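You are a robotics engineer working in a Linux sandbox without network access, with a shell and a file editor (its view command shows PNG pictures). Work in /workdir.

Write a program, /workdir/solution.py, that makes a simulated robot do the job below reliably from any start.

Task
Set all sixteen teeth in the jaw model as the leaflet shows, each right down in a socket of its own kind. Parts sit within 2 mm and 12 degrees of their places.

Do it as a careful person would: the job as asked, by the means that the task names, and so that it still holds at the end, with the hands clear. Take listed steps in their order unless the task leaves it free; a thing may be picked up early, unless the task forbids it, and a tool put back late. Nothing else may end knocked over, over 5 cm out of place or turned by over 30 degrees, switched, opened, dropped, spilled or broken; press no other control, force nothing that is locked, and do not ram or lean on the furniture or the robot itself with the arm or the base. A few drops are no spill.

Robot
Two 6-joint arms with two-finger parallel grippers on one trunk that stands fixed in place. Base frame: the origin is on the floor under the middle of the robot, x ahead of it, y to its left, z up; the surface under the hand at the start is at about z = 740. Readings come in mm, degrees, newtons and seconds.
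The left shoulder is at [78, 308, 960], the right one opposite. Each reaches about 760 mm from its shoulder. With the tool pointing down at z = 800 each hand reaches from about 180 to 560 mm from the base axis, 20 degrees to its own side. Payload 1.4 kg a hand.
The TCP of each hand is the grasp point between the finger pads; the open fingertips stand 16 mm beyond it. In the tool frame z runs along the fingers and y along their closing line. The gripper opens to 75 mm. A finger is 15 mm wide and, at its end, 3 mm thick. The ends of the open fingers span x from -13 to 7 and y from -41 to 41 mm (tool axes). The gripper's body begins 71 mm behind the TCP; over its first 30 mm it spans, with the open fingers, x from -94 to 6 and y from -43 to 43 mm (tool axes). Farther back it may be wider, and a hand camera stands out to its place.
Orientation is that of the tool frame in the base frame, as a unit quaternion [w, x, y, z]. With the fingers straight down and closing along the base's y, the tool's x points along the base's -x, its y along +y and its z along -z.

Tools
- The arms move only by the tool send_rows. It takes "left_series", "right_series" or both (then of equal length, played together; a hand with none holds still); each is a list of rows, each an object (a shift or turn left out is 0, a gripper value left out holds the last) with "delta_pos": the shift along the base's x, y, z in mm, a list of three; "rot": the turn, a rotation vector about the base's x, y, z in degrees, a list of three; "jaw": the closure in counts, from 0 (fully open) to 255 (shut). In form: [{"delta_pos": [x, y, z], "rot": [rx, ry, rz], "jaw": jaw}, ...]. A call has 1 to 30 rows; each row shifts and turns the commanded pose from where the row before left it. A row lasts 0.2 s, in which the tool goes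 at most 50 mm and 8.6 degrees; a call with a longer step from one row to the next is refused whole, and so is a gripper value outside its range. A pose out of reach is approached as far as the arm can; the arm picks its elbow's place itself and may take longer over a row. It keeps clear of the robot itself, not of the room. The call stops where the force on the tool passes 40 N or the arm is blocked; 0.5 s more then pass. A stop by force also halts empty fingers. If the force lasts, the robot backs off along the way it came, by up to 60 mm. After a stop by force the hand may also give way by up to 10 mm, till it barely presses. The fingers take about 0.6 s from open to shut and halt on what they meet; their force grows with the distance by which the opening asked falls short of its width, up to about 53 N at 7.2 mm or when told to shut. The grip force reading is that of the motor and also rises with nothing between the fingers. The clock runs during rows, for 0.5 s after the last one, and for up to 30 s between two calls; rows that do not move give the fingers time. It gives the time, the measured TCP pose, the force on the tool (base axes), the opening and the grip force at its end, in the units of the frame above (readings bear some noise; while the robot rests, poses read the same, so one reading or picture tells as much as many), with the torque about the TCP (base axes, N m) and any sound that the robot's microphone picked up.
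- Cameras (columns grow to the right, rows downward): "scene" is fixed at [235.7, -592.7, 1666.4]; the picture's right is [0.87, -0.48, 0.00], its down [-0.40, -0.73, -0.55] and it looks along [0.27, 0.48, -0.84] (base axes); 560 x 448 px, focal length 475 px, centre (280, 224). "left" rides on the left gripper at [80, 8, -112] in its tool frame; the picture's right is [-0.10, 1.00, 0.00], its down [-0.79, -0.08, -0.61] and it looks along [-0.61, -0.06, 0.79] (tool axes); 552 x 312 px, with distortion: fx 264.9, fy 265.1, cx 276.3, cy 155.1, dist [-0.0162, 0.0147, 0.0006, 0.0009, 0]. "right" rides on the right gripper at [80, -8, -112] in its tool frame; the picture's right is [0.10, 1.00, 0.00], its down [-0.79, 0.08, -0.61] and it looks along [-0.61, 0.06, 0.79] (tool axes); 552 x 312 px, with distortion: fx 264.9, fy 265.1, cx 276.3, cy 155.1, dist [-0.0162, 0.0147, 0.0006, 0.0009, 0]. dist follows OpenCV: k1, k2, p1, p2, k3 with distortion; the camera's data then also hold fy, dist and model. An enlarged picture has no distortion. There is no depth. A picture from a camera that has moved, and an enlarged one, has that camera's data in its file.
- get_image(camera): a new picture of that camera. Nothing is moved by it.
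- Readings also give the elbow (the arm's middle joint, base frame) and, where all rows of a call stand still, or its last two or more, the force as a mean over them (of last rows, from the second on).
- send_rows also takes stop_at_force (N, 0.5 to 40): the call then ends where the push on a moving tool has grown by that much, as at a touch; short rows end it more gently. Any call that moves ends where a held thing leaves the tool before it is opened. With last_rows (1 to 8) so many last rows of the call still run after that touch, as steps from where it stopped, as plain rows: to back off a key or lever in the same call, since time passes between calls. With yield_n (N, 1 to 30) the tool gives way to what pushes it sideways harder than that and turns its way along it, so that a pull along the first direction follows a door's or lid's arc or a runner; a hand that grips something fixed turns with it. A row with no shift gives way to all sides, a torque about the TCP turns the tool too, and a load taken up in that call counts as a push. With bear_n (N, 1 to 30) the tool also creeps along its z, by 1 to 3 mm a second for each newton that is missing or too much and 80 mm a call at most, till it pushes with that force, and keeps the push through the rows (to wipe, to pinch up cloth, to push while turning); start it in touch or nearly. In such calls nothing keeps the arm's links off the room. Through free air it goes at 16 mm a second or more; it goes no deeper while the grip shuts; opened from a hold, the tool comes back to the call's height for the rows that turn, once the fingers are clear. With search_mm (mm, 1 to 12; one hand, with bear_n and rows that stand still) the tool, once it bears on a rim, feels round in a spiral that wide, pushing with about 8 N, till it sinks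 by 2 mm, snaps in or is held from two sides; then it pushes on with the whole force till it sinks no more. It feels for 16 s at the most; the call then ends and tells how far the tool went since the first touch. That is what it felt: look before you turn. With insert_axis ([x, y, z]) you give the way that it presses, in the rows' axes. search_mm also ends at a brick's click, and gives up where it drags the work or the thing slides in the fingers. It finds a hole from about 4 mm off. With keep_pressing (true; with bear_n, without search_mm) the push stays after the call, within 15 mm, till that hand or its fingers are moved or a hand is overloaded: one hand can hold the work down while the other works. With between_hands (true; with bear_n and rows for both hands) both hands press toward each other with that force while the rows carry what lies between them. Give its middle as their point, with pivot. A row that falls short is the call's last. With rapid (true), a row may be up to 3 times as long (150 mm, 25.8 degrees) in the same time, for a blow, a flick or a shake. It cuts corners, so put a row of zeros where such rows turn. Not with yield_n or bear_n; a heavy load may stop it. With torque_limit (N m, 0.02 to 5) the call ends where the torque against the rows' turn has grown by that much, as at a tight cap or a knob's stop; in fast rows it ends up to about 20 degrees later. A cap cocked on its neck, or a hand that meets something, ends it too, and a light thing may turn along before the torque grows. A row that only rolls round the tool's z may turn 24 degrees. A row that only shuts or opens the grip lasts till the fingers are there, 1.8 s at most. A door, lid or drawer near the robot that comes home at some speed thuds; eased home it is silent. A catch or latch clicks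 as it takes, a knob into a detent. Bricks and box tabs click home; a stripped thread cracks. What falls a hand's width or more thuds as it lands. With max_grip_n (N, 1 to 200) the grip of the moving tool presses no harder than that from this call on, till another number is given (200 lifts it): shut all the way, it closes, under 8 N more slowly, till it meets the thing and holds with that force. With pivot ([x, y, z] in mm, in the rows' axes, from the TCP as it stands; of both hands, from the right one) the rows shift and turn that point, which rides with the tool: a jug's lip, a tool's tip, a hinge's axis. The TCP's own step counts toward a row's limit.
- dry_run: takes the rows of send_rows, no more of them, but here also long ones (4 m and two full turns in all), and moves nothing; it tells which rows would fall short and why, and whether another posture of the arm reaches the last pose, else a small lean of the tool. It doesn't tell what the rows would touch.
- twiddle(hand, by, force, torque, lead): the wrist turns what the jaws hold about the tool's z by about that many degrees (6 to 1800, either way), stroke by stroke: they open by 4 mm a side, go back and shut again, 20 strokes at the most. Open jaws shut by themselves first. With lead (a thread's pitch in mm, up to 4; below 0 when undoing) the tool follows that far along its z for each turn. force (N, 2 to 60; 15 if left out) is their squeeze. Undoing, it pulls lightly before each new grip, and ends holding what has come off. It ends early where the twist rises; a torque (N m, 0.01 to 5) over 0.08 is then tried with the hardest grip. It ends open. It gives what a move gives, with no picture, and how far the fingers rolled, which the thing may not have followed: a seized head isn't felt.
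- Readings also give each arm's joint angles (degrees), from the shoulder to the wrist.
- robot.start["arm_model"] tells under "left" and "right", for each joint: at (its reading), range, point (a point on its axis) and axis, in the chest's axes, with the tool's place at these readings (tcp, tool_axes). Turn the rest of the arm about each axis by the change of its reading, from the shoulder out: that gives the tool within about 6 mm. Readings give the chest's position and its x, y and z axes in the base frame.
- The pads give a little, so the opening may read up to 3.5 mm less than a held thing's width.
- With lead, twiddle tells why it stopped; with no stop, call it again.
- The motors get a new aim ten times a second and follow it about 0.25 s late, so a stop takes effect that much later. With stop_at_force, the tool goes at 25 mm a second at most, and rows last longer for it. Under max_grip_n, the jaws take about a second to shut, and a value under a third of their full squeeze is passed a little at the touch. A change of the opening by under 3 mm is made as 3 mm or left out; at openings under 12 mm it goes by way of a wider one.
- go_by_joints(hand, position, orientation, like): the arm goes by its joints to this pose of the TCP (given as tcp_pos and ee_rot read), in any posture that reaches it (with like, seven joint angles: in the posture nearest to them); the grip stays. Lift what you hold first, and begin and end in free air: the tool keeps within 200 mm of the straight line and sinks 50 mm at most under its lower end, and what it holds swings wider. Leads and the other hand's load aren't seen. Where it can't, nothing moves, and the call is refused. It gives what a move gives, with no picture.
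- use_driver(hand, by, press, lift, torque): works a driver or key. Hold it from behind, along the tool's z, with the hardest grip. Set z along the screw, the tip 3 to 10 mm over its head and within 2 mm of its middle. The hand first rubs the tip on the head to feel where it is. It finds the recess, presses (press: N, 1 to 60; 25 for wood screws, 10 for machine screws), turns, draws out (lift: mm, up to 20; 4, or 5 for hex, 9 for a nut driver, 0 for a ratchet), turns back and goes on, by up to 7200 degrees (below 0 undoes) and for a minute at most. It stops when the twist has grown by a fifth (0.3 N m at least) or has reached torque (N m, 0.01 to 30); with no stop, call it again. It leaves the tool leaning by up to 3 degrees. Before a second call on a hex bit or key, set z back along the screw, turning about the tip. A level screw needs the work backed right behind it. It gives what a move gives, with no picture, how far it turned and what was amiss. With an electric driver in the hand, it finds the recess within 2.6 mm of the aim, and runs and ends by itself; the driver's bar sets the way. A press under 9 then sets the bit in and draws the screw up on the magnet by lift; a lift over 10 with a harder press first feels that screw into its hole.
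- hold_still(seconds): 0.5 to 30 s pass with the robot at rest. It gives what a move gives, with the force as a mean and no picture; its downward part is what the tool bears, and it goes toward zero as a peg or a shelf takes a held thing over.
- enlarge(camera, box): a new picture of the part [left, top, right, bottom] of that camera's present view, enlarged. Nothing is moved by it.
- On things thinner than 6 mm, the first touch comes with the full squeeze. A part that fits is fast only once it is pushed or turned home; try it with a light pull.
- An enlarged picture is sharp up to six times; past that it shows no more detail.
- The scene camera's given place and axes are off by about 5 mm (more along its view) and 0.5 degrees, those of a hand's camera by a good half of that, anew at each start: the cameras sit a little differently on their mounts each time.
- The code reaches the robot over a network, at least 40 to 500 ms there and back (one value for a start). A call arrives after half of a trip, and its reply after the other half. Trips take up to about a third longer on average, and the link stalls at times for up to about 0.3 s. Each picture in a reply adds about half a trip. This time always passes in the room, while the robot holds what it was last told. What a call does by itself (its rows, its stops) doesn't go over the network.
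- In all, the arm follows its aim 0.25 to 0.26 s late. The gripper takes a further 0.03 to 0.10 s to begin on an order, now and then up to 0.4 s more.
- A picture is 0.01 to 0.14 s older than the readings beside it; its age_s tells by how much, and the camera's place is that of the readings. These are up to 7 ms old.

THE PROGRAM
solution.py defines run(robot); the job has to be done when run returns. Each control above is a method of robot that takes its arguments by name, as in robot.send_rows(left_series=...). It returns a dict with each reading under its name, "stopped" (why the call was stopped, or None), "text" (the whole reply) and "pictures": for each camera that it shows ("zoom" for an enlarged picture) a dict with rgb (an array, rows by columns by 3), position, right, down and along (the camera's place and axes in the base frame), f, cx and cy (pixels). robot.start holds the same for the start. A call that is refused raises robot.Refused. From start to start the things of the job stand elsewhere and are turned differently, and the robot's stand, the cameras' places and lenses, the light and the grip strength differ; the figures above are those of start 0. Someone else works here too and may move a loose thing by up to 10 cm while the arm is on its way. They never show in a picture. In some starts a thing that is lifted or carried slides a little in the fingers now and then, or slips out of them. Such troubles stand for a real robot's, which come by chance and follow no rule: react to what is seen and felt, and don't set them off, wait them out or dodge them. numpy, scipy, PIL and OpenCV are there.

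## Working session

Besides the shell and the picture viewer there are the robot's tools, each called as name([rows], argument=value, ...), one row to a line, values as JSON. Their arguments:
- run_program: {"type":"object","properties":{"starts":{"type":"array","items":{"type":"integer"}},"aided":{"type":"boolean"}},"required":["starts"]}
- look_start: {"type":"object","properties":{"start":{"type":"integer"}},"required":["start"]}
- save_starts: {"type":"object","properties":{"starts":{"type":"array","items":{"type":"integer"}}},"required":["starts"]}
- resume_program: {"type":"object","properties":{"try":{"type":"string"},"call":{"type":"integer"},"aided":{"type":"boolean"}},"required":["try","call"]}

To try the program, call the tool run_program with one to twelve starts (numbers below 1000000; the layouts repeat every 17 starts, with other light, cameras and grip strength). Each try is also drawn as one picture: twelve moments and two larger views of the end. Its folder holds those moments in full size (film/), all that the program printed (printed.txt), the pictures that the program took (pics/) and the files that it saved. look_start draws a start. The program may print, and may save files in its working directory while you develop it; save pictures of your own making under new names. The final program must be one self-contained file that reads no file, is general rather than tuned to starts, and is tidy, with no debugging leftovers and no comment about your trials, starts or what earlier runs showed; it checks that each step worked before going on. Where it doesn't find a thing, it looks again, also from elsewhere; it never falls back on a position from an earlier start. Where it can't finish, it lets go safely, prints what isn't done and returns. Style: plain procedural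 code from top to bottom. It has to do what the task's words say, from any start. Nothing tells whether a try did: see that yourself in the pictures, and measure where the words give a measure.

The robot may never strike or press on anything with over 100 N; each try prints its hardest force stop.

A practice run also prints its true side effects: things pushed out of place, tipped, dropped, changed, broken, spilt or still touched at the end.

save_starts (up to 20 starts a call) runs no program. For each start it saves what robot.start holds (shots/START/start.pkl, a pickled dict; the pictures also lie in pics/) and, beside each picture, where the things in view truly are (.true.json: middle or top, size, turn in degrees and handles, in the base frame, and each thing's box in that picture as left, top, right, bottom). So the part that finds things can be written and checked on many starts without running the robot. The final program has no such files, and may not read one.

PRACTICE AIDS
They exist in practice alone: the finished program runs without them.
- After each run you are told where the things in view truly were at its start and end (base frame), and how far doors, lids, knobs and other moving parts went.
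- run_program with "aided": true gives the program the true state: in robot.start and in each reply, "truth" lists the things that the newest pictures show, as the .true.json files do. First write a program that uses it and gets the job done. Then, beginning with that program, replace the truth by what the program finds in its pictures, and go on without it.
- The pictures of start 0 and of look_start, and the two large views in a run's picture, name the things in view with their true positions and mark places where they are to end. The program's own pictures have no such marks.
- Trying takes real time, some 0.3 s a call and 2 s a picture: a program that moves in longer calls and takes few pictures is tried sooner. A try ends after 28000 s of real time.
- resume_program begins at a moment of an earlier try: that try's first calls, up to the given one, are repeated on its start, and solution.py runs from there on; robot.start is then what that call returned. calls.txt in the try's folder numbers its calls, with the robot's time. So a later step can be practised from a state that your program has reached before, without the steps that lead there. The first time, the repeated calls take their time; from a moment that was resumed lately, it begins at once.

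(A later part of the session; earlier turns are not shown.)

View /workdir/runs/046_start15314/film.png

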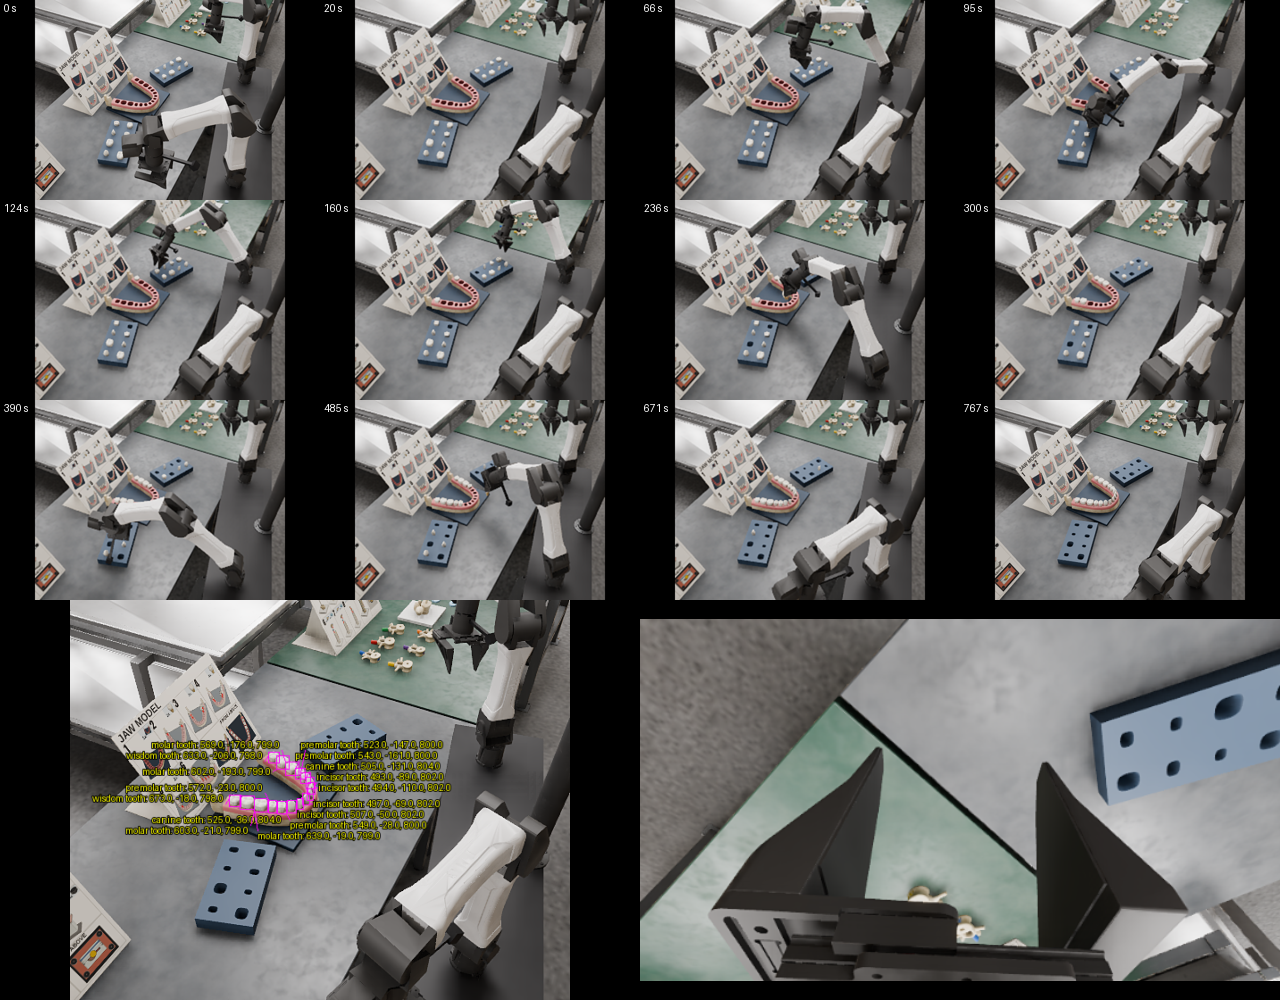

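```bash
cd /workdir && cat src/b_see.py
```

```text
# ---------------------------------------------------------------- what is believed
# One Kalman filter holds all that is uncertain: each arm's joint errors, base and camera mount,
# the scene camera's place, the places of jaw and trays, and the pose of one tooth, held or lying loose.

SPREAD = {'scene': [6, 6, 6, 0.5, 0.5, 0.5], 'tooth': [1, 1, 1, 1, 1, 1]}
for _name in ('jaw',) + TRAYS:
    SPREAD[_name] = [15, 15, 0.5, 4]
for _name in SIDE:
    SPREAD[_name + ' joints'] = [1.2, 1.5, 1.5, 3, 2.5, 2.5]
    SPREAD[_name + ' base'] = [10, 8, 6, 0.3, 0.3, 0.3]
    SPREAD[_name + ' camera'] = [4, 4, 5, 0.3, 0.3, 0.3]
for _name in SIDE:
    SPREAD[_name + ' stretch'] = [3, 3, 2] * len(FADE)
_ends = np.cumsum([len(spread) for spread in SPREAD.values()])
SLOT = {name: np.arange(end - len(SPREAD[name]), end) for name, end in zip(SPREAD, _ends)}

W = SimpleNamespace()   # the robot, the belief and the state of the job


def believe(name, values, spread):
    """Forget what was known of this part of the belief and start from these values."""
    slot = SLOT[name]
    W.x[slot] = values
    W.cov[slot, :] = W.cov[:, slot] = 0
    W.cov[slot, slot] = np.square(spread)


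def drift(name, variance):
    W.cov[SLOT[name], SLOT[name]] += variance


def stretch(hand, q, x):
    """The further shift of the tool with the elbow nearly straight."""
    stages = np.clip((q[..., 2:3] - ELBOWS[:-1]) / np.diff(ELBOWS), 0, 1)
    return stages @ (x[SLOT[hand + ' stretch']].reshape(-1, 3) - np.outer(FADE, x[SLOT[hand + ' base'][:3]]))


def true_tool(hand, q, x):
    return pose(stretch(hand, q, x)) @ nudge(x[SLOT[hand + ' base']]) @ forward(hand, q + x[SLOT[hand + ' joints']])


def read_joints(hand, frames, rounds=12):
    """The readings at which the tool truly is at these poses, and the reach left over."""
    base, aim = inverse(nudge(W.x[SLOT[hand + ' base']])), frames.copy()
    for _ in range(rounds):
        q, spare = joints(hand, base @ aim)
        q -= W.x[SLOT[hand + ' joints']]
        aim[..., :3, 3] += 0.8 * (frames[..., :3, 3] - stretch(hand, q, W.x) - aim[..., :3, 3])
    return q + W.play[hand], spare


def thing(name, x=None):
    """The pose of jaw, tray or loose tooth in the room; of a held tooth, in the tool's frame."""
    values = (W.x if x is None else x)[SLOT[name]]
    return W.tooth @ nudge(values) if name == 'tooth' else flat(*values)


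def seat(hole):
    return thing(hole.body) @ hole.frame


def camera_pose(shot, x):
    if shot.camera == 'scene':
        return shot.frame @ nudge(x[SLOT['scene']])
    return true_tool(shot.camera, shot.q, x) @ W.mount[shot.camera] @ nudge(x[SLOT[shot.camera + ' camera']])


def in_camera(shot, body, x):
    """A body's pose in the frame of the camera that took the shot."""
    if body in ('tool', 'held'):
        tool = inverse(W.mount[shot.camera] @ nudge(x[SLOT[shot.camera + ' camera']]))
        return tool if body == 'tool' else tool @ thing('tooth', x)
    return inverse(camera_pose(shot, x)) @ thing(body, x)


# ---------------------------------------------------------------- pictures

def picture_pose(picture):
    u, _, v = np.linalg.svd(np.array([picture['right'], picture['down'], picture['along']]).T)
    return pose(picture['position'], u @ v)


def grey_gains(rgb):
    """Channel gains that take out a camera's colour cast and exposure."""
    pixels = rgb.reshape(-1, 3).astype(np.float32)
    pixels = pixels[(pixels.min(1) > 70) & (pixels.max(1) < 245) & (pixels.max(1) < 1.3 * pixels.min(1))]
    cast = np.median(pixels / pixels.mean(1, keepdims=True), 0)
    return (1 / cast).astype(np.float32)


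def develop(camera, picture, gap):
    """A shot: the camera's data and, for each look, an image that is high on what has that look."""
    rgb = cv2.GaussianBlur(picture['rgb'].astype(np.float32) * W.gains[camera], (0, 0), 0.7)
    r, g, b = rgb.transpose(2, 0, 1)
    low, high = rgb.min(2), rgb.max(2)
    shot = SimpleNamespace(camera=camera, frame=picture_pose(picture), f=picture['f'], gap=gap, rgb=rgb,
                           centre=np.array([picture['cx'], picture['cy']]), size=np.array(r.shape[::-1]))
    tan = (g - b > 0.2 * (r + 10)) & (r > 60)
    shot.looks = {'crown': 2 * low - high + 0.5 * np.minimum(r - b, 0),
                  'root': 2 * (g - b) + 0.3 * g,
                  'socket': np.where((r > 1.12 * g) | (g > 150), -g, np.nan),
                  'hole': np.where(b > r, -b, np.nan),
                  'finger': -g,
                  'any': np.dstack([g, b, 3 * (b - r)]),
                  'gum': np.clip((r - np.maximum(g, b)) / 25, 0, 1) * np.clip((g - 60) / 40, 0, 1) * ~tan,
                  'bare root': tan,
                  'tan': np.clip((g - b) / (r + 10), 0, 0.25),
                  'tray': np.clip((b - r) / (b + 20) / 0.2, 0, 1) * np.clip((b - 50) / 40, 0, 1)}
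    if camera != 'scene':
        shot.q = joints(camera, shot.frame @ inverse(W.mount[camera]))[0] - W.play[camera]
        travel = np.abs(shot.q - W.last_q.get(camera, shot.q)).max()
        drift(camera + ' joints', 0.06 ** 2 + 0.2 ** 2 * min(travel / 40, 1))
        drift(camera + ' stretch', (shot.q[2] < ELBOWS[0]) * (0.2 ** 2 + min(travel / 20, 1)))
        W.last_q[camera] = shot.q
    return shot


def pixels(shot, points):
    return points[:, :2] / np.maximum(points[:, 2:], 1) * shot.f + shot.centre


def sample(image, uv):
    uv = uv.astype(np.float32) - 0.5
    return cv2.remap(image, uv[..., 0], uv[..., 1], cv2.INTER_LINEAR, borderValue=(np.nan,) * 3)


# ---------------------------------------------------------------- fitting outlines
# A part is a convex set of points on a body, with a look (or None, if it only hides others).

def part(body, points, look, hole=None):
    return SimpleNamespace(body=body, points=points, look=look, hole=hole)


def hole_part(hole, kind, full):
    if full:
        return part(hole.body, carry(hole.frame, crown_points(kind)), 'crown', hole)
    return part(hole.body, carry(hole.frame, rings([(0, *MOUTH[kind])])), 'socket' if hole.body == 'jaw' else 'hole', hole)


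def rim_part(tray):
    return part(tray, np.array([(x * TRAY_HALF[0], y * TRAY_HALF[1], 0.0) for x in (1, -1) for y in (1, -1)]), 'any')


def wall_part(hole):
    """The block of gum or tray round a hole."""
    a, b = np.add(MOUTH[hole.kind], 6) if hole.body == 'jaw' else np.divide(TRAY_HALF, (4, 2))
    return part(hole.body, carry(hole.frame, list(itertools.product((-a, a), (-b, b), (0, TABLE_Z - TRAY_Z)))), None)


def tooth_parts(body, kind, root=ROOT):
    return [part(body, crown_points(kind), 'crown')] + [part(body, root_points(kind, root), 'root')] * (root > 0)


def cover(parts):
    return [part(p.body, p.points, None) for p in parts]


def body_parts(body):
    if body == 'tooth':
        crowns = [hole_part(hole, hole.kind, True) for hole in W.holes if hole.full]
        return tooth_parts(body, W.loose.kind, W.loose.root) + cover(crowns) + W.loose.walls
    parts = [hole_part(hole, hole.kind, hole.full) for hole in W.holes if hole.body == body]
    return parts if body == 'jaw' else parts + [rim_part(body)]


def hand_parts(shot, look=None):
    """The fingers and the gripper's body, as a hand's own camera sees them."""
    if shot.camera == 'scene':
        return []
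    shank = [(x, y, z) for z, back, thick in [(-6, -24, 7), *FINGER[3:]] for x in (back, 7) for y in (0, thick)]
    parts = [part('tool', np.array(list(itertools.product((-94, 8), (-75, 75), (-55, -85))), float), None)]
    for side in (1, -1):
        for points, its_look in ((shank, None), (FINGERTIP, look)):
            parts.append(part('tool', (np.array(points) + [0, shot.gap / 2, 0]) * [1, side, 1], its_look))
    return parts


def outlines(shot, parts, x):
    """For each part, points along what can be seen of its outline, with their pixels and outward normals."""
    frames = {body: in_camera(shot, body, x) for body in {p.body for p in parts}}
    seen = [carry(frames[p.body], p.points) for p in parts]
    hidden = np.zeros(shot.size[::-1], np.uint8)
    result = []
    depth = [np.linalg.norm(points.mean(0)) + 1000 * ((p.look == 'any') - (p.body == 'held')) for p, points in zip(parts, seen)]
    for i in np.argsort(depth):
        if seen[i][:, 2].min() < 15:
            continue
        corners = pixels(shot, seen[i])
        hull = cv2.convexHull(corners.astype(np.float32), returnPoints=False).ravel()
        if parts[i].look:
            hull = np.append(hull, hull[0])
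            sides = np.diff(corners[hull], axis=0)
            lengths = np.linalg.norm(sides, axis=1) + 1e-9
            along = np.append(0, np.cumsum(lengths))
            scale = shot.f / seen[i][:, 2].mean()
            at = np.arange(0.3, along[-1], max(1.5 * scale, 2))
            points = np.stack([np.interp(at, along, column) for column in parts[i].points[hull].T], 1)
            normal = (sides[:, ::-1] * [1, -1] / lengths[:, None])[np.searchsorted(along, at) - 1]
            uv = pixels(shot, carry(frames[parts[i].body], points))
            free = ((uv > 3) & (uv < shot.size - 3)).all(1)
            free[free] = hidden[uv[free, 1].astype(int), uv[free, 0].astype(int)] == 0
            if free.any():
                result.append(SimpleNamespace(part=parts[i], points=points[free], uv=uv[free], normal=normal[free],
                                              scale=scale, share=free.mean()))
        border = [np.round(np.clip(corners[hull], -5000, 5000)).astype(np.int32)]
        cv2.fillPoly(hidden, border, 1)
        cv2.polylines(hidden, border, True, 1, 2)
    return result


def find_edges(shot, line, reach):
    """How many pixels outside each outline point the picture shows an edge; nan where it shows none."""
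    reach = max(reach * line.scale, 2.0)
    steps, half = np.linspace(-reach, reach, 41), max(1.0, reach / 6)
    inner, outer = (sample(shot.looks[line.part.look], line.uv[:, None] + line.normal[:, None] * (steps + d)[:, None])
                    for d in (-half, half))
    contrast = np.nan_to_num(inner - outer)
    if contrast.ndim == 3:
        contrast = np.abs(contrast).max(2)
    best = (contrast * (1 - 0.4 * (steps / reach) ** 2)).argmax(1)
    good = (contrast[np.arange(len(best)), best] > 10) & (best > 0) & (best < 40)
    return np.where(good, steps[best], np.nan)


def agreement(shot, lines):
    """The share of the outline points at which the picture shows an edge, and their number."""
    hits = [np.abs(find_edges(shot, line, 2.5)) < max(0.7 * line.scale, 0.7) for line in lines]
    return (np.concatenate(hits).mean(), sum(map(len, hits))) if hits else (0.0, 0)


def root_credit(shot, lines):
    """A loose tooth's crown may lie in shadow, so it also counts if the root's colour ends at the root's outline."""
    hits = [np.zeros(5)]
    for line in lines:
        if (line.part.body, line.part.look) == ('tooth', 'root'):
            inner, outer = sample(shot.looks['tan'], np.array([line.uv + d * line.scale * line.normal for d in (-2.5, 2.5)]))
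            hits.append(inner - outer > 0.08)
    return max(np.concatenate(hits).mean() - 0.6, 0) / 2


def evidence(shot, line, reach, frame, slopes, step):
    """Normal equations from one outline. It may be a little off as a whole: wider, or shifted."""
    offset = find_edges(shot, line, reach)
    good = np.isfinite(offset)
    offset, normal, points = offset[good], line.normal[good], np.pad(line.points[good], ((0, 0), (0, 1)), constant_values=1)
    seen = points @ frame[:3].T
    outward = np.column_stack([normal, -(normal * seen[:, :2]).sum(1) / seen[:, 2]]) * shot.f / seen[:, 2:]
    slope = np.einsum('kij,mj,mi->mk', slopes[:, :3], points, outward)
    rows = np.column_stack([slope, np.hypot(0.15, 0.25 * line.scale) * np.column_stack([normal, np.full(len(normal), 1.5)])])
    weighted = rows.T / (0.4 ** 2 + (0.5 * line.scale) ** 2 + (offset * 3 / reach) ** 2)
    normals = weighted @ np.column_stack([rows, offset + slope @ step])
    normals[-3:, -4:-1] += np.eye(3)
    normals = normals[:-3] - normals[:-3, -4:-1] @ np.linalg.solve(normals[-3:, -4:-1], normals[-3:])
    return normals[:, :-4], normals[:, -1]


def fit(shot, parts, start=None, reaches=(5, 3.5, 2.5, 2, 1.5)):
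    """The belief that brings the parts' outlines onto the picture's edges (iterated Kalman update)."""
    x = (W.x if start is None else start).copy()
    bodies = {p.body for p in parts if p.look}
    names = [body for body in bodies if body in SLOT] + ['tooth'] * ('held' in bodies)
    names += ['scene'] if shot.camera == 'scene' else [shot.camera + what for what in (' joints', ' base', ' stretch', ' camera')]
    used, eye = np.concatenate([SLOT[name] for name in names]), np.eye(len(x))
    for reach in reaches:
        frames = {body: in_camera(shot, body, x) for body in bodies}
        slopes = {body: np.array([(in_camera(shot, body, x + 0.01 * eye[k]) - frames[body]) / 0.01 for k in used])
                  for body in bodies}
        information, pull = 0 * eye, 0 * x
        for line in outlines(shot, parts, x):
            more, towards = evidence(shot, line, reach, frames[line.part.body], slopes[line.part.body], (x - W.x)[used])
            information[np.ix_(used, used)] += more
            pull[used] += towards
        cov = np.linalg.solve(eye + W.cov @ information, W.cov)
        x = W.x + cov @ pull
    lines = outlines(shot, parts, x)
    share, count = agreement(shot, lines)
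    return SimpleNamespace(x=x, cov=(cov + cov.T) / 2, lines=lines, share=share + root_credit(shot, lines), count=count)


def best_fit(shot, parts, enough, tries=20):
    """A fit from the belief and, while none is good enough, from guesses round it."""
    best = None
    for attempt in range(tries):
        guess = W.random.multivariate_normal(W.x, 4 * W.cov, check_valid='ignore') if attempt else W.x
        result = fit(shot, parts, guess, (8, 5, 3.5, 2.5, 2, 1.5))
        if best is None or result.share * result.count > best.share * best.count:
            best = result
        if best.share > enough:
            break
    return best


def accept(result):
    W.x, W.cov = result.x, result.cov


# ---------------------------------------------------------------- searching for jaw and trays

def top_view(shot, x, look, middle, half, z, step):
    """The picture as seen from above on the plane at height z; rows run along x, columns along y."""
    grid = np.arange(-half, half + 1, step)
    points = np.stack(np.meshgrid(middle[0] + grid, middle[1] + grid, [z], indexing='ij'), -1).reshape(-1, 3)
    uv = pixels(shot, carry(inverse(camera_pose(shot, x)), points)).reshape(len(grid), len(grid), 2)
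    return np.nan_to_num(sample(shot.looks[look], uv))


def template(body, yaw, half, step, sharp):
    """High where the gum, or a tray's top, would show from above; low round about, and in the holes if the picture is sharp."""
    image = np.zeros((2 * int(half / step) + 1,) * 2, np.float32)

    def corners(points):
        return [np.round(carry(flat(0, 0, 0, yaw), points)[:, 1::-1] / step + len(image) // 2).astype(np.int32)]

    holes = [hole for hole in W.holes if hole.body == body]
    if body == 'jaw':
        arch = corners(sorted((hole.frame[:3, 3] for hole in holes), key=lambda place: place[1]))
        cv2.polylines(image, arch, False, -0.5, int(64 / step))
        cv2.polylines(image, arch, False, 1, int(42 / step))
    else:
        for border, value in ((22, -0.7), (0, 1)):
            a, b = np.add(TRAY_HALF, border)
            cv2.fillPoly(image, corners([(a, b, 0), (-a, b, 0), (-a, -b, 0), (a, -b, 0)]), value)
    for hole in holes:
        shows = body != 'jaw' or sharp and not hole.full
        cv2.fillPoly(image, corners(carry(hole.frame, rings([(0, *MOUTH[hole.kind])]))), -1.5 if shows else 0.5)
    return image


def likeliest(shots, x, body, span, yaws, keep_off=()):
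    """The belief x with the body put where one of the pictures most looks like it, within span of its place."""
    step, half = 3, 222 if body == 'jaw' else 165
    span, middle = step * int(span / step), x[SLOT[body]]
    scores = -np.inf
    for shot in shots:
        view = top_view(shot, x, 'gum' if body == 'jaw' else 'tray', middle, span + half, middle[2], step)
        patterns = [template(body, yaw, half, step, shot.camera != 'scene') for yaw in yaws]
        scores = np.maximum(scores, [cv2.matchTemplate(view, pattern, cv2.TM_CCORR) for pattern in patterns])
    grid = np.arange(-span, span + 1, step)
    xs, ys = np.meshgrid(middle[0] + grid, middle[1] + grid, indexing='ij')
    for place, radius in keep_off:
        scores[:, np.hypot(xs - place[0], ys - place[1]) < radius] = -np.inf
    k, i, j = np.unravel_index(scores.argmax(), scores.shape)
    x = x.copy()
    x[SLOT[body]] = xs[i, j], ys[i, j], middle[2], yaws[k]
    return x


def lock_on(shot, body, parts, enough=0.85, tries=54):
    """Fit a body that may be centimetres from where it is believed, from many guesses."""
    best = None
    for attempt in range(tries):
        guess = W.random.multivariate_normal(W.x, W.cov, check_valid='ignore') if attempt > 1 else W.x
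        if attempt % 3 != 1:
            guess = likeliest([shot], guess, body, 60, guess[SLOT[body]][3] + np.arange(-10, 11, 2.5))
            guess[SLOT[body][:2]] += W.random.normal(0, 3, 2)
        result = fit(shot, parts, guess, (9, 7, 5, 3.5, 2.5, 2, 1.5))
        if best is None or result.share * result.count > best.share * best.count:
            best = result
        if best.share > enough:
            break
    return best
```

run_program(starts=[11901,11903,11905,11907,11908,11911,11912,161803,301029,434294,707106,866025])

```text
start 11901: the program ran to its end; ended at 900 s after 433 calls; force stops 0; side effects: none; picture: runs/047_start11901/film.png
truly, at the start (base frame, mm): incisor tooth middle [447.0, -360.0, 776.0], turned -84.0 degrees; incisor tooth middle [459.0, 334.0, 776.0], turned -121.0 degrees; incisor tooth middle [485.0, 250.0, 776.0], turned -121.0 degrees; incisor tooth middle [507.0, -296.0, 776.0], turned -84.0 degrees; canine tooth middle [545.0, 349.0, 778.0], turned -121.0 degrees; canine tooth middle [452.0, -418.0, 778.0], turned -84.0 degrees; premolar tooth middle [429.0, 284.0, 774.0], turned -121.0 degrees; premolar tooth middle [435.0, -245.0, 774.0], turned -84.0 degrees; premolar tooth middle [512.0, -354.0, 774.0], turned -84.0 degrees; premolar tooth middle [455.0, 200.0, 774.0], turned -121.0 degrees; molar tooth middle [489.0, 383.0, 773.0], turned -121.0 degrees; molar tooth middle [518.0, -411.0, 773.0], turned -84.0 degrees; molar tooth middle [441.0, -302.0, 773.0], turned -84.0 degrees; molar tooth middle [515.0, 299.0, 773.0], turned -121.0 degrees; wisdom tooth middle [501.0, -238.0, 772.0], turned -84.0 degrees; wisdom tooth middle [398.0, 235.0, 772.0], turned -121.0 degrees
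truly, at the end (base frame, mm): incisor tooth middle [496.0, 21.0, 802.0], turned 60.0 degrees; incisor tooth middle [488.0, -20.0, 802.0], turned 94.0 degrees; incisor tooth middle [492.0, -40.0, 802.0], turned 111.0 degrees; incisor tooth middle [489.0, 1.0, 802.0], turned 78.0 degrees; canine tooth middle [512.0, 38.0, 804.0], turned -148.0 degrees; canine tooth middle [505.0, -59.0, 804.0], turned -43.0 degrees; premolar tooth middle [535.0, 49.0, 800.0], turned -159.0 degrees; premolar tooth middle [525.0, -73.0, 800.0], turned 149.0 degrees; premolar tooth middle [547.0, -84.0, 800.0], turned -24.0 degrees; premolar tooth middle [557.0, 57.0, 800.0], turned -164.0 degrees; molar tooth middle [587.0, 64.0, 799.0], turned -169.0 degrees; molar tooth middle [610.0, -107.0, 799.0], turned -17.0 degrees; molar tooth middle [575.0, -95.0, 799.0], turned -20.0 degrees; molar tooth middle [623.0, 70.0, 799.0], turned -171.0 degrees; wisdom tooth middle [642.0, -116.0, 798.0], turned 163.0 degrees; wisdom tooth middle [657.0, 75.0, 798.0], turned -172.0 degrees
All sixteen teeth are set.

start 11903: the program ran to its end; ended at 738 s after 421 calls; force stops 0; side effects: none; picture: runs/047_start11903/film.png
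truly, at the start (base frame, mm): incisor tooth middle [341.0, -401.0, 776.0], turned -116.0 degrees; incisor tooth middle [545.0, 179.0, 776.0], turned -72.0 degrees; incisor tooth middle [625.0, 143.0, 776.0], turned -72.0 degrees; incisor tooth middle [426.0, -378.0, 776.0], turned -116.0 degrees; canine tooth middle [590.0, 254.0, 778.0], turned -72.0 degrees; canine tooth middle [316.0, -453.0, 778.0], turned -116.0 degrees; premolar tooth middle [563.0, 123.0, 774.0], turned -72.0 degrees; premolar tooth middle [392.0, -297.0, 774.0], turned -116.0 degrees; premolar tooth middle [401.0, -430.0, 774.0], turned -116.0 degrees; premolar tooth middle [643.0, 88.0, 774.0], turned -72.0 degrees; molar tooth middle [527.0, 234.0, 773.0], turned -72.0 degrees; molar tooth middle [375.0, -482.0, 773.0], turned -116.0 degrees; molar tooth middle [367.0, -349.0, 773.0], turned -116.0 degrees; molar tooth middle [608.0, 199.0, 773.0], turned -72.0 degrees; wisdom tooth middle [452.0, -326.0, 772.0], turned -116.0 degrees; wisdom tooth middle [580.0, 68.0, 772.0], turned -72.0 degrees
truly, at the end (base frame, mm): incisor tooth middle [502.0, -85.0, 802.0], turned 51.0 degrees; incisor tooth middle [488.0, -144.0, 802.0], turned -78.0 degrees; incisor tooth middle [487.0, -123.0, 802.0], turned -96.0 degrees; incisor tooth middle [492.0, -103.0, 802.0], turned -111.0 degrees; canine tooth middle [498.0, -165.0, 804.0], turned -51.0 degrees; canine tooth middle [520.0, -71.0, 804.0], turned -156.0 degrees; premolar tooth middle [567.0, -59.0, 800.0], turned 5.0 degrees; premolar tooth middle [515.0, -182.0, 800.0], turned 141.0 degrees; premolar tooth middle [534.0, -196.0, 800.0], turned 148.0 degrees; premolar tooth middle [544.0, -63.0, 800.0], turned 12.0 degrees;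 molar tooth middle [635.0, -57.0, 799.0], turned -1.0 degrees; molar tooth middle [593.0, -230.0, 799.0], turned -27.0 degrees; molar tooth middle [561.0, -212.0, 799.0], turned 151.0 degrees; molar tooth middle [598.0, -57.0, 799.0], turned 2.0 degrees; wisdom tooth middle [668.0, -58.0, 798.0], turned 179.0 degrees; wisdom tooth middle [623.0, -244.0, 798.0], turned -25.0 degrees
All sixteen teeth are set.

start 11905: the program ran to its end; ended at 845 s after 455 calls; force stops 0; side effects: none; picture: runs/047_start11905/film.png
truly, at the start (base frame, mm): incisor tooth middle [496.0, -308.0, 776.0], turned -81.0 degrees; incisor tooth middle [521.0, 378.0, 776.0], turned -63.0 degrees; incisor tooth middle [606.0, 355.0, 776.0], turned -63.0 degrees; incisor tooth middle [552.0, -241.0, 776.0], turned -81.0 degrees; canine tooth middle [554.0, 459.0, 778.0], turned -63.0 degrees; canine tooth middle [505.0, -365.0, 778.0], turned -81.0 degrees; premolar tooth middle [547.0, 326.0, 774.0], turned -63.0 degrees; premolar tooth middle [478.0, -194.0, 774.0], turned -81.0 degrees; premolar tooth middle [561.0, -298.0, 774.0], turned -81.0 degrees; premolar tooth middle [632.0, 303.0, 774.0], turned -63.0 degrees; molar tooth middle [495.0, 429.0, 773.0], turned -63.0 degrees; molar tooth middle [570.0, -355.0, 773.0], turned -81.0 degrees; molar tooth middle [487.0, -251.0, 773.0], turned -81.0 degrees; molar tooth middle [580.0, 407.0, 773.0], turned -63.0 degrees; wisdom tooth middle [543.0, -183.0, 772.0], turned -81.0 degrees; yellow filler cap middle [305.0, 697.0, 748.0], turned 3.0 degrees
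truly, at the end (base frame, mm): incisor tooth middle [494.0, 55.0, 802.0], turned 85.0 degrees; incisor tooth middle [495.0, 34.0, 802.0], turned -80.0 degrees; incisor tooth middle [502.0, 15.0, 802.0], turned -62.0 degrees; incisor tooth middle [499.0, 76.0, 802.0], turned 67.0 degrees; canine tooth middle [518.0, -3.0, 804.0], turned -35.0 degrees; canine tooth middle [513.0, 94.0, 804.0], turned 40.0 degrees; premolar tooth middle [533.0, 108.0, 800.0], turned 29.0 degrees; premolar tooth middle [539.0, -14.0, 800.0], turned 156.0 degrees; premolar tooth middle [561.0, -23.0, 800.0], turned -17.0 degrees; premolar tooth middle [555.0, 118.0, 800.0], turned 22.0 degrees; molar tooth middle [584.0, 129.0, 799.0], turned 18.0 degrees; molar tooth middle [627.0, -38.0, 799.0], turned -11.0 degrees; molar tooth middle [591.0, -31.0, 799.0], turned -13.0 degrees; molar tooth middle [619.0, 139.0, 799.0], turned 16.0 degrees; wisdom tooth middle [660.0, -44.0, 798.0], turned -10.0 degrees; wisdom tooth middle [651.0, 148.0, 798.0], turned 15.0 degrees
All sixteen teeth are set.

start 11907: the program ran to its end; ended at 837 s after 429 calls; force stops 0; side effects: none; picture: runs/047_start11907/film.png
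truly, at the start (base frame, mm): incisor tooth middle [438.0, -206.0, 776.0], turned -88.0 degrees; incisor tooth middle [424.0, 443.0, 776.0], turned -41.0 degrees; incisor tooth middle [511.0, 454.0, 776.0], turned -41.0 degrees; incisor tooth middle [503.0, -146.0, 776.0], turned -88.0 degrees; canine tooth middle [424.0, 531.0, 778.0], turned -41.0 degrees; canine tooth middle [440.0, -264.0, 778.0], turned -88.0 degrees; premolar tooth middle [467.0, 404.0, 774.0], turned -41.0 degrees; premolar tooth middle [435.0, -90.0, 774.0], turned -88.0 degrees; premolar tooth middle [504.0, -204.0, 774.0], turned -88.0 degrees; premolar tooth middle [555.0, 416.0, 774.0], turned -41.0 degrees; molar tooth middle [380.0, 481.0, 773.0], turned -41.0 degrees; molar tooth middle [506.0, -262.0, 773.0], turned -88.0 degrees; molar tooth middle [437.0, -148.0, 773.0], turned -88.0 degrees; molar tooth middle [467.0, 492.0, 773.0], turned -41.0 degrees; wisdom tooth middle [501.0, -88.0, 772.0], turned -88.0 degrees; wisdom tooth middle [511.0, 366.0, 772.0], turned -41.0 degrees
truly, at the end (base frame, mm): incisor tooth middle [473.0, 153.0, 802.0], turned -102.0 degrees; incisor tooth middle [477.0, 111.0, 802.0], turned -69.0 degrees; incisor tooth middle [487.0, 93.0, 802.0], turned -51.0 degrees; incisor tooth middle [472.0, 132.0, 802.0], turned -84.0 degrees; canine tooth middle [505.0, 79.0, 804.0], turned -25.0 degrees; canine tooth middle [483.0, 173.0, 804.0], turned -129.0 degrees; premolar tooth middle [501.0, 191.0, 800.0], turned 40.0 degrees; premolar tooth middle [520.0, 205.0, 800.0], turned 32.0 degrees; premolar tooth middle [552.0, 67.0, 800.0], turned 174.0 degrees; premolar tooth middle [529.0, 72.0, 800.0], turned -13.0 degrees; molar tooth middle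 [546.0, 221.0, 799.0], turned 29.0 degrees; molar tooth middle [583.0, 66.0, 799.0], turned 178.0 degrees; molar tooth middle [620.0, 65.0, 799.0], turned 0.0 degrees; molar tooth middle [579.0, 238.0, 799.0], turned 26.0 degrees; wisdom tooth middle [609.0, 252.0, 798.0], turned 26.0 degrees; wisdom tooth middle [654.0, 66.0, 798.0], turned 1.0 degrees
All sixteen teeth are set.

start 11908: the program ran to its end; ended at 784 s after 429 calls; force stops 0; side effects: none; picture: runs/047_start11908/film.png
truly, at the start (base frame, mm): incisor tooth middle [323.0, -346.0, 776.0], turned -101.0 degrees; incisor tooth middle [458.0, 281.0, 776.0], turned -102.0 degrees; incisor tooth middle [510.0, 210.0, 776.0], turned -102.0 degrees; incisor tooth middle [398.0, -301.0, 776.0], turned -101.0 degrees; canine tooth middle [534.0, 324.0, 778.0], turned -102.0 degrees; canine tooth middle [312.0, -403.0, 778.0], turned -101.0 degrees; premolar tooth middle [445.0, 224.0, 774.0], turned -102.0 degrees; premolar tooth middle [344.0, -232.0, 774.0], turned -101.0 degrees; premolar tooth middle [388.0, -358.0, 774.0], turned -101.0 degrees; premolar tooth middle [498.0, 153.0, 774.0], turned -102.0 degrees; molar tooth middle [470.0, 337.0, 773.0], turned -102.0 degrees; molar tooth middle [377.0, -415.0, 773.0], turned -101.0 degrees; molar tooth middle [334.0, -289.0, 773.0], turned -101.0 degrees; molar tooth middle [522.0, 267.0, 773.0], turned -102.0 degrees; wisdom tooth middle [409.0, -244.0, 772.0], turned -101.0 degrees; wisdom tooth middle [433.0, 167.0, 772.0], turned -102.0 degrees
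truly, at the end (base frame, mm): incisor tooth middle [496.0, -31.0, 802.0], turned 54.0 degrees; incisor tooth middle [484.0, -71.0, 802.0], turned 88.0 degrees; incisor tooth middle [486.0, -92.0, 802.0], turned 107.0 degrees; incisor tooth middle [487.0, -50.0, 802.0], turned -107.0 degrees; canine tooth middle [498.0, -112.0, 804.0], turned 133.0 degrees; canine tooth middle [514.0, -16.0, 804.0], turned -151.0 degrees; premolar tooth middle [536.0, -7.0, 800.0], turned -163.0 degrees; premolar tooth middle [517.0, -127.0, 800.0], turned 145.0 degrees; premolar tooth middle [537.0, -140.0, 800.0], turned -29.0 degrees; premolar tooth middle [560.0, -1.0, 800.0], turned 10.0 degrees; molar tooth middle [627.0, 6.0, 799.0], turned -176.0 degrees; molar tooth middle [598.0, -169.0, 799.0], turned -23.0 degrees; molar tooth middle [564.0, -154.0, 799.0], turned -25.0 degrees; molar tooth middle [590.0, 3.0, 799.0], turned -174.0 degrees; wisdom tooth middle [629.0, -181.0, 798.0], turned 159.0 degrees; wisdom tooth middle [660.0, 8.0, 798.0], turned -177.0 degrees
All sixteen teeth are set.

start 11911: the program ran to its end; ended at 836 s after 425 calls; force stops 0; side effects: none; picture: runs/047_start11911/film.png
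truly, at the start (base frame, mm): incisor tooth middle [459.0, -216.0, 776.0], turned -66.0 degrees; incisor tooth middle [363.0, 407.0, 776.0], turned -42.0 degrees; incisor tooth middle [450.0, 417.0, 776.0], turned -42.0 degrees; incisor tooth middle [495.0, -136.0, 776.0], turned -66.0 degrees; canine tooth middle [365.0, 495.0, 778.0], turned -42.0 degrees; canine tooth middle [482.0, -269.0, 778.0], turned -66.0 degrees; premolar tooth middle [406.0, 368.0, 774.0], turned -42.0 degrees; premolar tooth middle [411.0, -111.0, 774.0], turned -66.0 degrees; premolar tooth middle [519.0, -189.0, 774.0], turned -66.0 degrees; premolar tooth middle [493.0, 378.0, 774.0], turned -42.0 degrees; molar tooth middle [320.0, 446.0, 773.0], turned -42.0 degrees; molar tooth middle [543.0, -242.0, 773.0], turned -66.0 degrees; molar tooth middle [435.0, -163.0, 773.0], turned -66.0 degrees; molar tooth middle [407.0, 456.0, 773.0], turned -42.0 degrees; wisdom tooth middle [471.0, -83.0, 772.0], turned -66.0 degrees; wisdom tooth middle [449.0, 329.0, 772.0], turned -42.0 degrees
truly, at the end (base frame, mm): incisor tooth middle [482.0, 149.0, 802.0], turned 76.0 degrees; incisor tooth middle [484.0, 107.0, 802.0], turned -71.0 degrees; incisor tooth middle [480.0, 128.0, 802.0], turned -87.0 degrees; incisor tooth middle [493.0, 89.0, 802.0], turned -54.0 degrees; canine tooth middle [512.0, 74.0, 804.0], turned -26.0 degrees; canine tooth middle [493.0, 169.0, 804.0], turned 49.0 degrees; premolar tooth middle [511.0, 185.0, 800.0], turned 38.0 degrees; premolar tooth middle [535.0, 66.0, 800.0], turned -16.0 degrees; premolar tooth middle [558.0, 60.0, 800.0], turned -8.0 degrees; premolar tooth middle [531.0, 199.0, 800.0], turned 30.0 degrees; molar tooth middle [558.0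, 214.0, 799.0], turned 27.0 degrees; molar tooth middle [589.0, 58.0, 799.0], turned -4.0 degrees; molar tooth middle [626.0, 55.0, 799.0], turned -2.0 degrees; molar tooth middle [591.0, 230.0, 799.0], turned 24.0 degrees; wisdom tooth middle [659.0, 54.0, 798.0], turned -2.0 degrees; wisdom tooth middle [622.0, 244.0, 798.0], turned 24.0 degrees
All sixteen teeth are set.

start 11912: the program ran to its end; ended at 789 s after 474 calls; force stops 0; side effects: none; picture: runs/047_start11912/film.png
truly, at the start (base frame, mm): incisor tooth middle [430.0, -304.0, 776.0], turned -105.0 degrees; incisor tooth middle [514.0, 291.0, 776.0], turned -94.0 degrees; incisor tooth middle [576.0, 228.0, 776.0], turned -94.0 degrees; incisor tooth middle [508.0, -265.0, 776.0], turned -105.0 degrees; canine tooth middle [584.0, 344.0, 778.0], turned -94.0 degrees; canine tooth middle [415.0, -360.0, 778.0], turned -105.0 degrees; premolar tooth middle [510.0, 233.0, 774.0], turned -94.0 degrees; premolar tooth middle [459.0, -192.0, 774.0], turned -105.0 degrees; premolar tooth middle [494.0, -321.0, 774.0], turned -105.0 degrees; premolar tooth middle [572.0, 171.0, 774.0], turned -94.0 degrees; molar tooth middle [519.0, 349.0, 773.0], turned -94.0 degrees; molar tooth middle [479.0, -377.0, 773.0], turned -105.0 degrees; molar tooth middle [445.0, -248.0, 773.0], turned -105.0 degrees; molar tooth middle [580.0, 286.0, 773.0], turned -94.0 degrees; wisdom tooth middle [523.0, -209.0, 772.0], turned -105.0 degrees; wisdom tooth middle [506.0, 175.0, 772.0], turned -94.0 degrees
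truly, at the end (base frame, mm): incisor tooth middle [493.0, 4.0, 802.0], turned -98.0 degrees; incisor tooth middle [499.0, -37.0, 802.0], turned 115.0 degrees; incisor tooth middle [493.0, -17.0, 802.0], turned -82.0 degrees; incisor tooth middle [499.0, 24.0, 802.0], turned -115.0 degrees; canine tooth middle [514.0, 42.0, 804.0], turned -142.0 degrees; canine tooth middle [513.0, -55.0, 804.0], turned 142.0 degrees; premolar tooth middle [535.0, 54.0, 800.0], turned 25.0 degrees; premolar tooth middle [534.0, -68.0, 800.0], turned 153.0 degrees; premolar tooth middle [556.0, -78.0, 800.0], turned 160.0 degrees; premolar tooth middle [557.0, 63.0, 800.0], turned 19.0 degrees; molar tooth middle [622.0, 81.0, 799.0], turned -167.0 degrees; molar tooth middle [585.0, -87.0, 799.0], turned 164.0 degrees; molar tooth middle [621.0, -96.0, 799.0], turned 167.0 degrees; molar tooth middle [586.0, 72.0, 799.0], turned -165.0 degrees; wisdom tooth middle [653.0, -104.0, 798.0], turned 167.0 degrees; wisdom tooth middle [655.0, 89.0, 798.0], turned 13.0 degrees
All sixteen teeth are set.

start 161803: the program ran to its end; ended at 779 s after 455 calls; force stops 0; side effects: none; picture: runs/047_start161803/film.png
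truly, at the start (base frame, mm): incisor tooth middle [432.0, -387.0, 776.0], turned -124.0 degrees; incisor tooth middle [548.0, 217.0, 776.0], turned -83.0 degrees; incisor tooth middle [620.0, 167.0, 776.0], turned -83.0 degrees; incisor tooth middle [519.0, -376.0, 776.0], turned -124.0 degrees; canine tooth middle [607.0, 282.0, 778.0], turned -83.0 degrees; canine tooth middle [399.0, -435.0, 778.0], turned -124.0 degrees; premolar tooth middle [555.0, 160.0, 774.0], turned -83.0 degrees; premolar tooth middle [497.0, -291.0, 774.0], turned -124.0 degrees; premolar tooth middle [486.0, -424.0, 774.0], turned -124.0 degrees; premolar tooth middle [627.0, 110.0, 774.0], turned -83.0 degrees; molar tooth middle [541.0, 275.0, 773.0], turned -83.0 degrees; molar tooth middle [454.0, -472.0, 773.0], turned -124.0 degrees; molar tooth middle [464.0, -339.0, 773.0], turned -124.0 degrees; molar tooth middle [613.0, 225.0, 773.0], turned -83.0 degrees; wisdom tooth middle [551.0, -328.0, 772.0], turned -124.0 degrees; wisdom tooth middle [561.0, 102.0, 772.0], turned -83.0 degrees
truly, at the end (base frame, mm): incisor tooth middle [497.0, -69.0, 802.0], turned -110.0 degrees; incisor tooth middle [495.0, -110.0, 802.0], turned -79.0 degrees; incisor tooth middle [493.0, -89.0, 802.0], turned -94.0 degrees; incisor tooth middle [507.0, -50.0, 802.0], turned -127.0 degrees; canine tooth middle [505.0, -130.0, 804.0], turned -50.0 degrees; canine tooth middle [525.0, -36.0, 804.0], turned -154.0 degrees; premolar tooth middle [572.0, -23.0, 800.0], turned 7.0 degrees; premolar tooth middle [523.0, -147.0, 800.0], turned 141.0 degrees; premolar tooth middle [542.0, -161.0, 800.0], turned 148.0 degrees; premolar tooth middle [548.0, -28.0, 800.0], turned 14.0 degrees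; molar tooth middle [640.0, -19.0, 799.0], turned 1.0 degrees; molar tooth middle [603.0, -193.0, 799.0], turned 154.0 degrees; molar tooth middle [570.0, -176.0, 799.0], turned 153.0 degrees; molar tooth middle [602.0, -21.0, 799.0], turned 3.0 degrees; wisdom tooth middle [633.0, -206.0, 798.0], turned 155.0 degrees; wisdom tooth middle [673.0, -19.0, 798.0], turned 1.0 degrees
All sixteen teeth are set.

start 301029: the program ran to its end; ended at 803 s after 441 calls; force stops 0; side effects: none; picture: runs/047_start301029/film.png
truly, at the start (base frame, mm): incisor tooth middle [467.0, -342.0, 776.0], turned -122.0 degrees; incisor tooth middle [524.0, 291.0, 776.0], turned -85.0 degrees; incisor tooth middle [595.0, 239.0, 776.0], turned -85.0 degrees; incisor tooth middle [554.0, -328.0, 776.0], turned -122.0 degrees; canine tooth middle [585.0, 355.0, 778.0], turned -85.0 degrees; canine tooth middle [437.0, -391.0, 778.0], turned -122.0 degrees; premolar tooth middle [529.0, 234.0, 774.0], turned -85.0 degrees; premolar tooth middle [529.0, -243.0, 774.0], turned -122.0 degrees; premolar tooth middle [523.0, -377.0, 774.0], turned -122.0 degrees; premolar tooth middle [600.0, 181.0, 774.0], turned -85.0 degrees; molar tooth middle [520.0, 349.0, 773.0], turned -85.0 degrees; molar tooth middle [492.0, -426.0, 773.0], turned -122.0 degrees; molar tooth middle [498.0, -293.0, 773.0], turned -122.0 degrees; molar tooth middle [590.0, 297.0, 773.0], turned -85.0 degrees; wisdom tooth middle [585.0, -279.0, 772.0], turned -122.0 degrees; wisdom tooth middle [534.0, 176.0, 772.0], turned -85.0 degrees
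truly, at the end (base frame, mm): incisor tooth middle [511.0, -39.0, 802.0], turned -104.0 degrees; incisor tooth middle [512.0, -80.0, 802.0], turned -71.0 degrees; incisor tooth middle [508.0, -59.0, 802.0], turned -88.0 degrees; incisor tooth middle [518.0, -19.0, 802.0], turned -121.0 degrees; canine tooth middle [535.0, -3.0, 804.0], turned -148.0 degrees; canine tooth middle [524.0, -99.0, 804.0], turned 136.0 degrees; premolar tooth middle [557.0, 7.0, 800.0], turned 20.0 degrees; premolar tooth middle [544.0, -114.0, 800.0], turned 150.0 degrees; premolar tooth middle [565.0, -126.0, 800.0], turned 154.0 degrees; premolar tooth middle [580.0, 14.0, 800.0], turned 13.0 degrees; molar tooth middle [610.0, 20.0, 799.0], turned -170.0 degrees; molar tooth middle [627.0, -151.0, 799.0], turned 161.0 degrees; molar tooth middle [593.0, -138.0, 799.0], turned 158.0 degrees; molar tooth middle [647.0, 26.0, 799.0], turned 7.0 degrees; wisdom tooth middle [659.0, -162.0, 798.0], turned 161.0 degrees; wisdom tooth middle [680.0, 29.0, 798.0], turned 7.0 degrees
All sixteen teeth are set.

start 434294: the program ran to its end; ended at 909 s after 477 calls; force stops 0; side effects: none; picture: runs/047_start434294/film.png
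truly, at the start (base frame, mm): incisor tooth middle [430.0, -304.0, 776.0], turned -105.0 degrees; incisor tooth middle [514.0, 291.0, 776.0], turned -94.0 degrees; incisor tooth middle [576.0, 228.0, 776.0], turned -94.0 degrees; incisor tooth middle [508.0, -265.0, 776.0], turned -105.0 degrees; canine tooth middle [585.0, 344.0, 778.0], turned -94.0 degrees; canine tooth middle [415.0, -361.0, 778.0], turned -105.0 degrees; premolar tooth middle [510.0, 233.0, 774.0], turned -94.0 degrees; premolar tooth middle [459.0, -192.0, 774.0], turned -105.0 degrees; premolar tooth middle [494.0, -321.0, 774.0], turned -105.0 degrees; premolar tooth middle [572.0, 170.0, 774.0], turned -94.0 degrees; molar tooth middle [519.0, 349.0, 773.0], turned -94.0 degrees; molar tooth middle [479.0, -377.0, 773.0], turned -105.0 degrees; molar tooth middle [444.0, -248.0, 773.0], turned -105.0 degrees; molar tooth middle [580.0, 286.0, 773.0], turned -94.0 degrees; wisdom tooth middle [523.0, -209.0, 772.0], turned -105.0 degrees; wisdom tooth middle [506.0, 175.0, 772.0], turned -94.0 degrees
truly, at the end (base frame, mm): incisor tooth middle [493.0, 3.0, 802.0], turned -99.0 degrees; incisor tooth middle [499.0, -38.0, 802.0], turned 115.0 degrees; incisor tooth middle [493.0, -17.0, 802.0], turned -84.0 degrees; incisor tooth middle [499.0, 23.0, 802.0], turned -116.0 degrees; canine tooth middle [514.0, 41.0, 804.0], turned -142.0 degrees; canine tooth middle [513.0, -55.0, 804.0], turned 142.0 degrees; premolar tooth middle [535.0, 54.0, 800.0], turned 26.0 degrees; premolar tooth middle [534.0, -68.0, 800.0], turned 153.0 degrees; premolar tooth middle [556.0, -78.0, 800.0], turned 160.0 degrees; premolar tooth middle [557.0, 63.0, 800.0], turned 17.0 degrees; molar tooth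 middle [622.0, 81.0, 799.0], turned -167.0 degrees; molar tooth middle [585.0, -87.0, 799.0], turned 164.0 degrees; molar tooth middle [621.0, -97.0, 799.0], turned 166.0 degrees; molar tooth middle [586.0, 72.0, 799.0], turned -165.0 degrees; wisdom tooth middle [654.0, -104.0, 798.0], turned 167.0 degrees; wisdom tooth middle [655.0, 88.0, 798.0], turned 12.0 degrees
wisdom tooth: held so, the tooth does not reach its place
All sixteen teeth are set.

start 707106: the program ran to its end; ended at 804 s after 450 calls; force stops 0; side effects: none; picture: runs/047_start707106/film.png
truly, at the start (base frame, mm): incisor tooth middle [323.0, -346.0, 776.0], turned -101.0 degrees; incisor tooth middle [458.0, 281.0, 776.0], turned -102.0 degrees; incisor tooth middle [510.0, 210.0, 776.0], turned -102.0 degrees; incisor tooth middle [398.0, -301.0, 776.0], turned -101.0 degrees; canine tooth middle [534.0, 324.0, 778.0], turned -102.0 degrees; canine tooth middle [312.0, -403.0, 778.0], turned -101.0 degrees; premolar tooth middle [445.0, 224.0, 774.0], turned -102.0 degrees; premolar tooth middle [344.0, -232.0, 774.0], turned -101.0 degrees; premolar tooth middle [388.0, -358.0, 774.0], turned -101.0 degrees; premolar tooth middle [498.0, 153.0, 774.0], turned -102.0 degrees; molar tooth middle [470.0, 337.0, 773.0], turned -102.0 degrees; molar tooth middle [377.0, -415.0, 773.0], turned -101.0 degrees; molar tooth middle [334.0, -289.0, 773.0], turned -101.0 degrees; molar tooth middle [522.0, 267.0, 773.0], turned -102.0 degrees; wisdom tooth middle [409.0, -244.0, 772.0], turned -101.0 degrees; wisdom tooth middle [433.0, 167.0, 772.0], turned -102.0 degrees
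truly, at the end (base frame, mm): incisor tooth middle [496.0, -31.0, 802.0], turned 55.0 degrees; incisor tooth middle [484.0, -71.0, 802.0], turned 89.0 degrees; incisor tooth middle [486.0, -92.0, 802.0], turned 106.0 degrees; incisor tooth middle [487.0, -50.0, 802.0], turned -107.0 degrees; canine tooth middle [498.0, -112.0, 804.0], turned 133.0 degrees; canine tooth middle [514.0, -16.0, 804.0], turned -152.0 degrees; premolar tooth middle [537.0, -7.0, 800.0], turned -163.0 degrees; premolar tooth middle [517.0, -128.0, 800.0], turned 145.0 degrees; premolar tooth middle [537.0, -141.0, 800.0], turned -28.0 degrees; premolar tooth middle [560.0, -1.0, 800.0], turned 11.0 degrees; molar tooth middle [627.0, 6.0, 799.0], turned -176.0 degrees; molar tooth middle [598.0, -169.0, 799.0], turned -22.0 degrees; molar tooth middle [565.0, -154.0, 799.0], turned -25.0 degrees; molar tooth middle [590.0, 3.0, 799.0], turned -174.0 degrees; wisdom tooth middle [629.0, -182.0, 798.0], turned 160.0 degrees; wisdom tooth middle [660.0, 8.0, 798.0], turned -174.0 degrees
incisor: the tooth slipped from the fingers
All sixteen teeth are set.

start 866025: the program ran to its end; ended at 863 s after 415 calls; force stops 0; side effects: none; picture: runs/047_start866025/film.png
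truly, at the start (base frame, mm): incisor tooth middle [459.0, -216.0, 776.0], turned -66.0 degrees; incisor tooth middle [363.0, 407.0, 776.0], turned -42.0 degrees; incisor tooth middle [450.0, 417.0, 776.0], turned -42.0 degrees; incisor tooth middle [495.0, -136.0, 776.0], turned -66.0 degrees; canine tooth middle [365.0, 495.0, 778.0], turned -42.0 degrees; canine tooth middle [482.0, -269.0, 778.0], turned -66.0 degrees; premolar tooth middle [406.0, 368.0, 774.0], turned -42.0 degrees; premolar tooth middle [411.0, -111.0, 774.0], turned -66.0 degrees; premolar tooth middle [519.0, -189.0, 774.0], turned -66.0 degrees; premolar tooth middle [493.0, 378.0, 774.0], turned -42.0 degrees; molar tooth middle [320.0, 446.0, 773.0], turned -42.0 degrees; molar tooth middle [543.0, -242.0, 773.0], turned -66.0 degrees; molar tooth middle [435.0, -163.0, 773.0], turned -66.0 degrees; molar tooth middle [407.0, 456.0, 773.0], turned -42.0 degrees; wisdom tooth middle [471.0, -83.0, 772.0], turned -66.0 degrees; wisdom tooth middle [449.0, 329.0, 772.0], turned -42.0 degrees
truly, at the end (base frame, mm): incisor tooth middle [482.0, 149.0, 802.0], turned 76.0 degrees; incisor tooth middle [480.0, 128.0, 802.0], turned -87.0 degrees; incisor tooth middle [484.0, 108.0, 802.0], turned -71.0 degrees; incisor tooth middle [494.0, 89.0, 802.0], turned -54.0 degrees; canine tooth middle [512.0, 74.0, 804.0], turned -27.0 degrees; canine tooth middle [493.0, 169.0, 804.0], turned 49.0 degrees; premolar tooth middle [511.0, 186.0, 800.0], turned 37.0 degrees; premolar tooth middle [535.0, 66.0, 800.0], turned -15.0 degrees; premolar tooth middle [558.0, 61.0, 800.0], turned -9.0 degrees; premolar tooth middle [531.0, 199.0, 800.0], turned 31.0 degrees; molar tooth middle [557.0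, 214.0, 799.0], turned 27.0 degrees; molar tooth middle [588.0, 57.0, 799.0], turned -4.0 degrees; molar tooth middle [625.0, 56.0, 799.0], turned -2.0 degrees; molar tooth middle [591.0, 230.0, 799.0], turned 24.0 degrees; wisdom tooth middle [659.0, 54.0, 798.0], turned -2.0 degrees; wisdom tooth middle [621.0, 243.0, 798.0], turned 24.0 degrees
All sixteen teeth are set.
```

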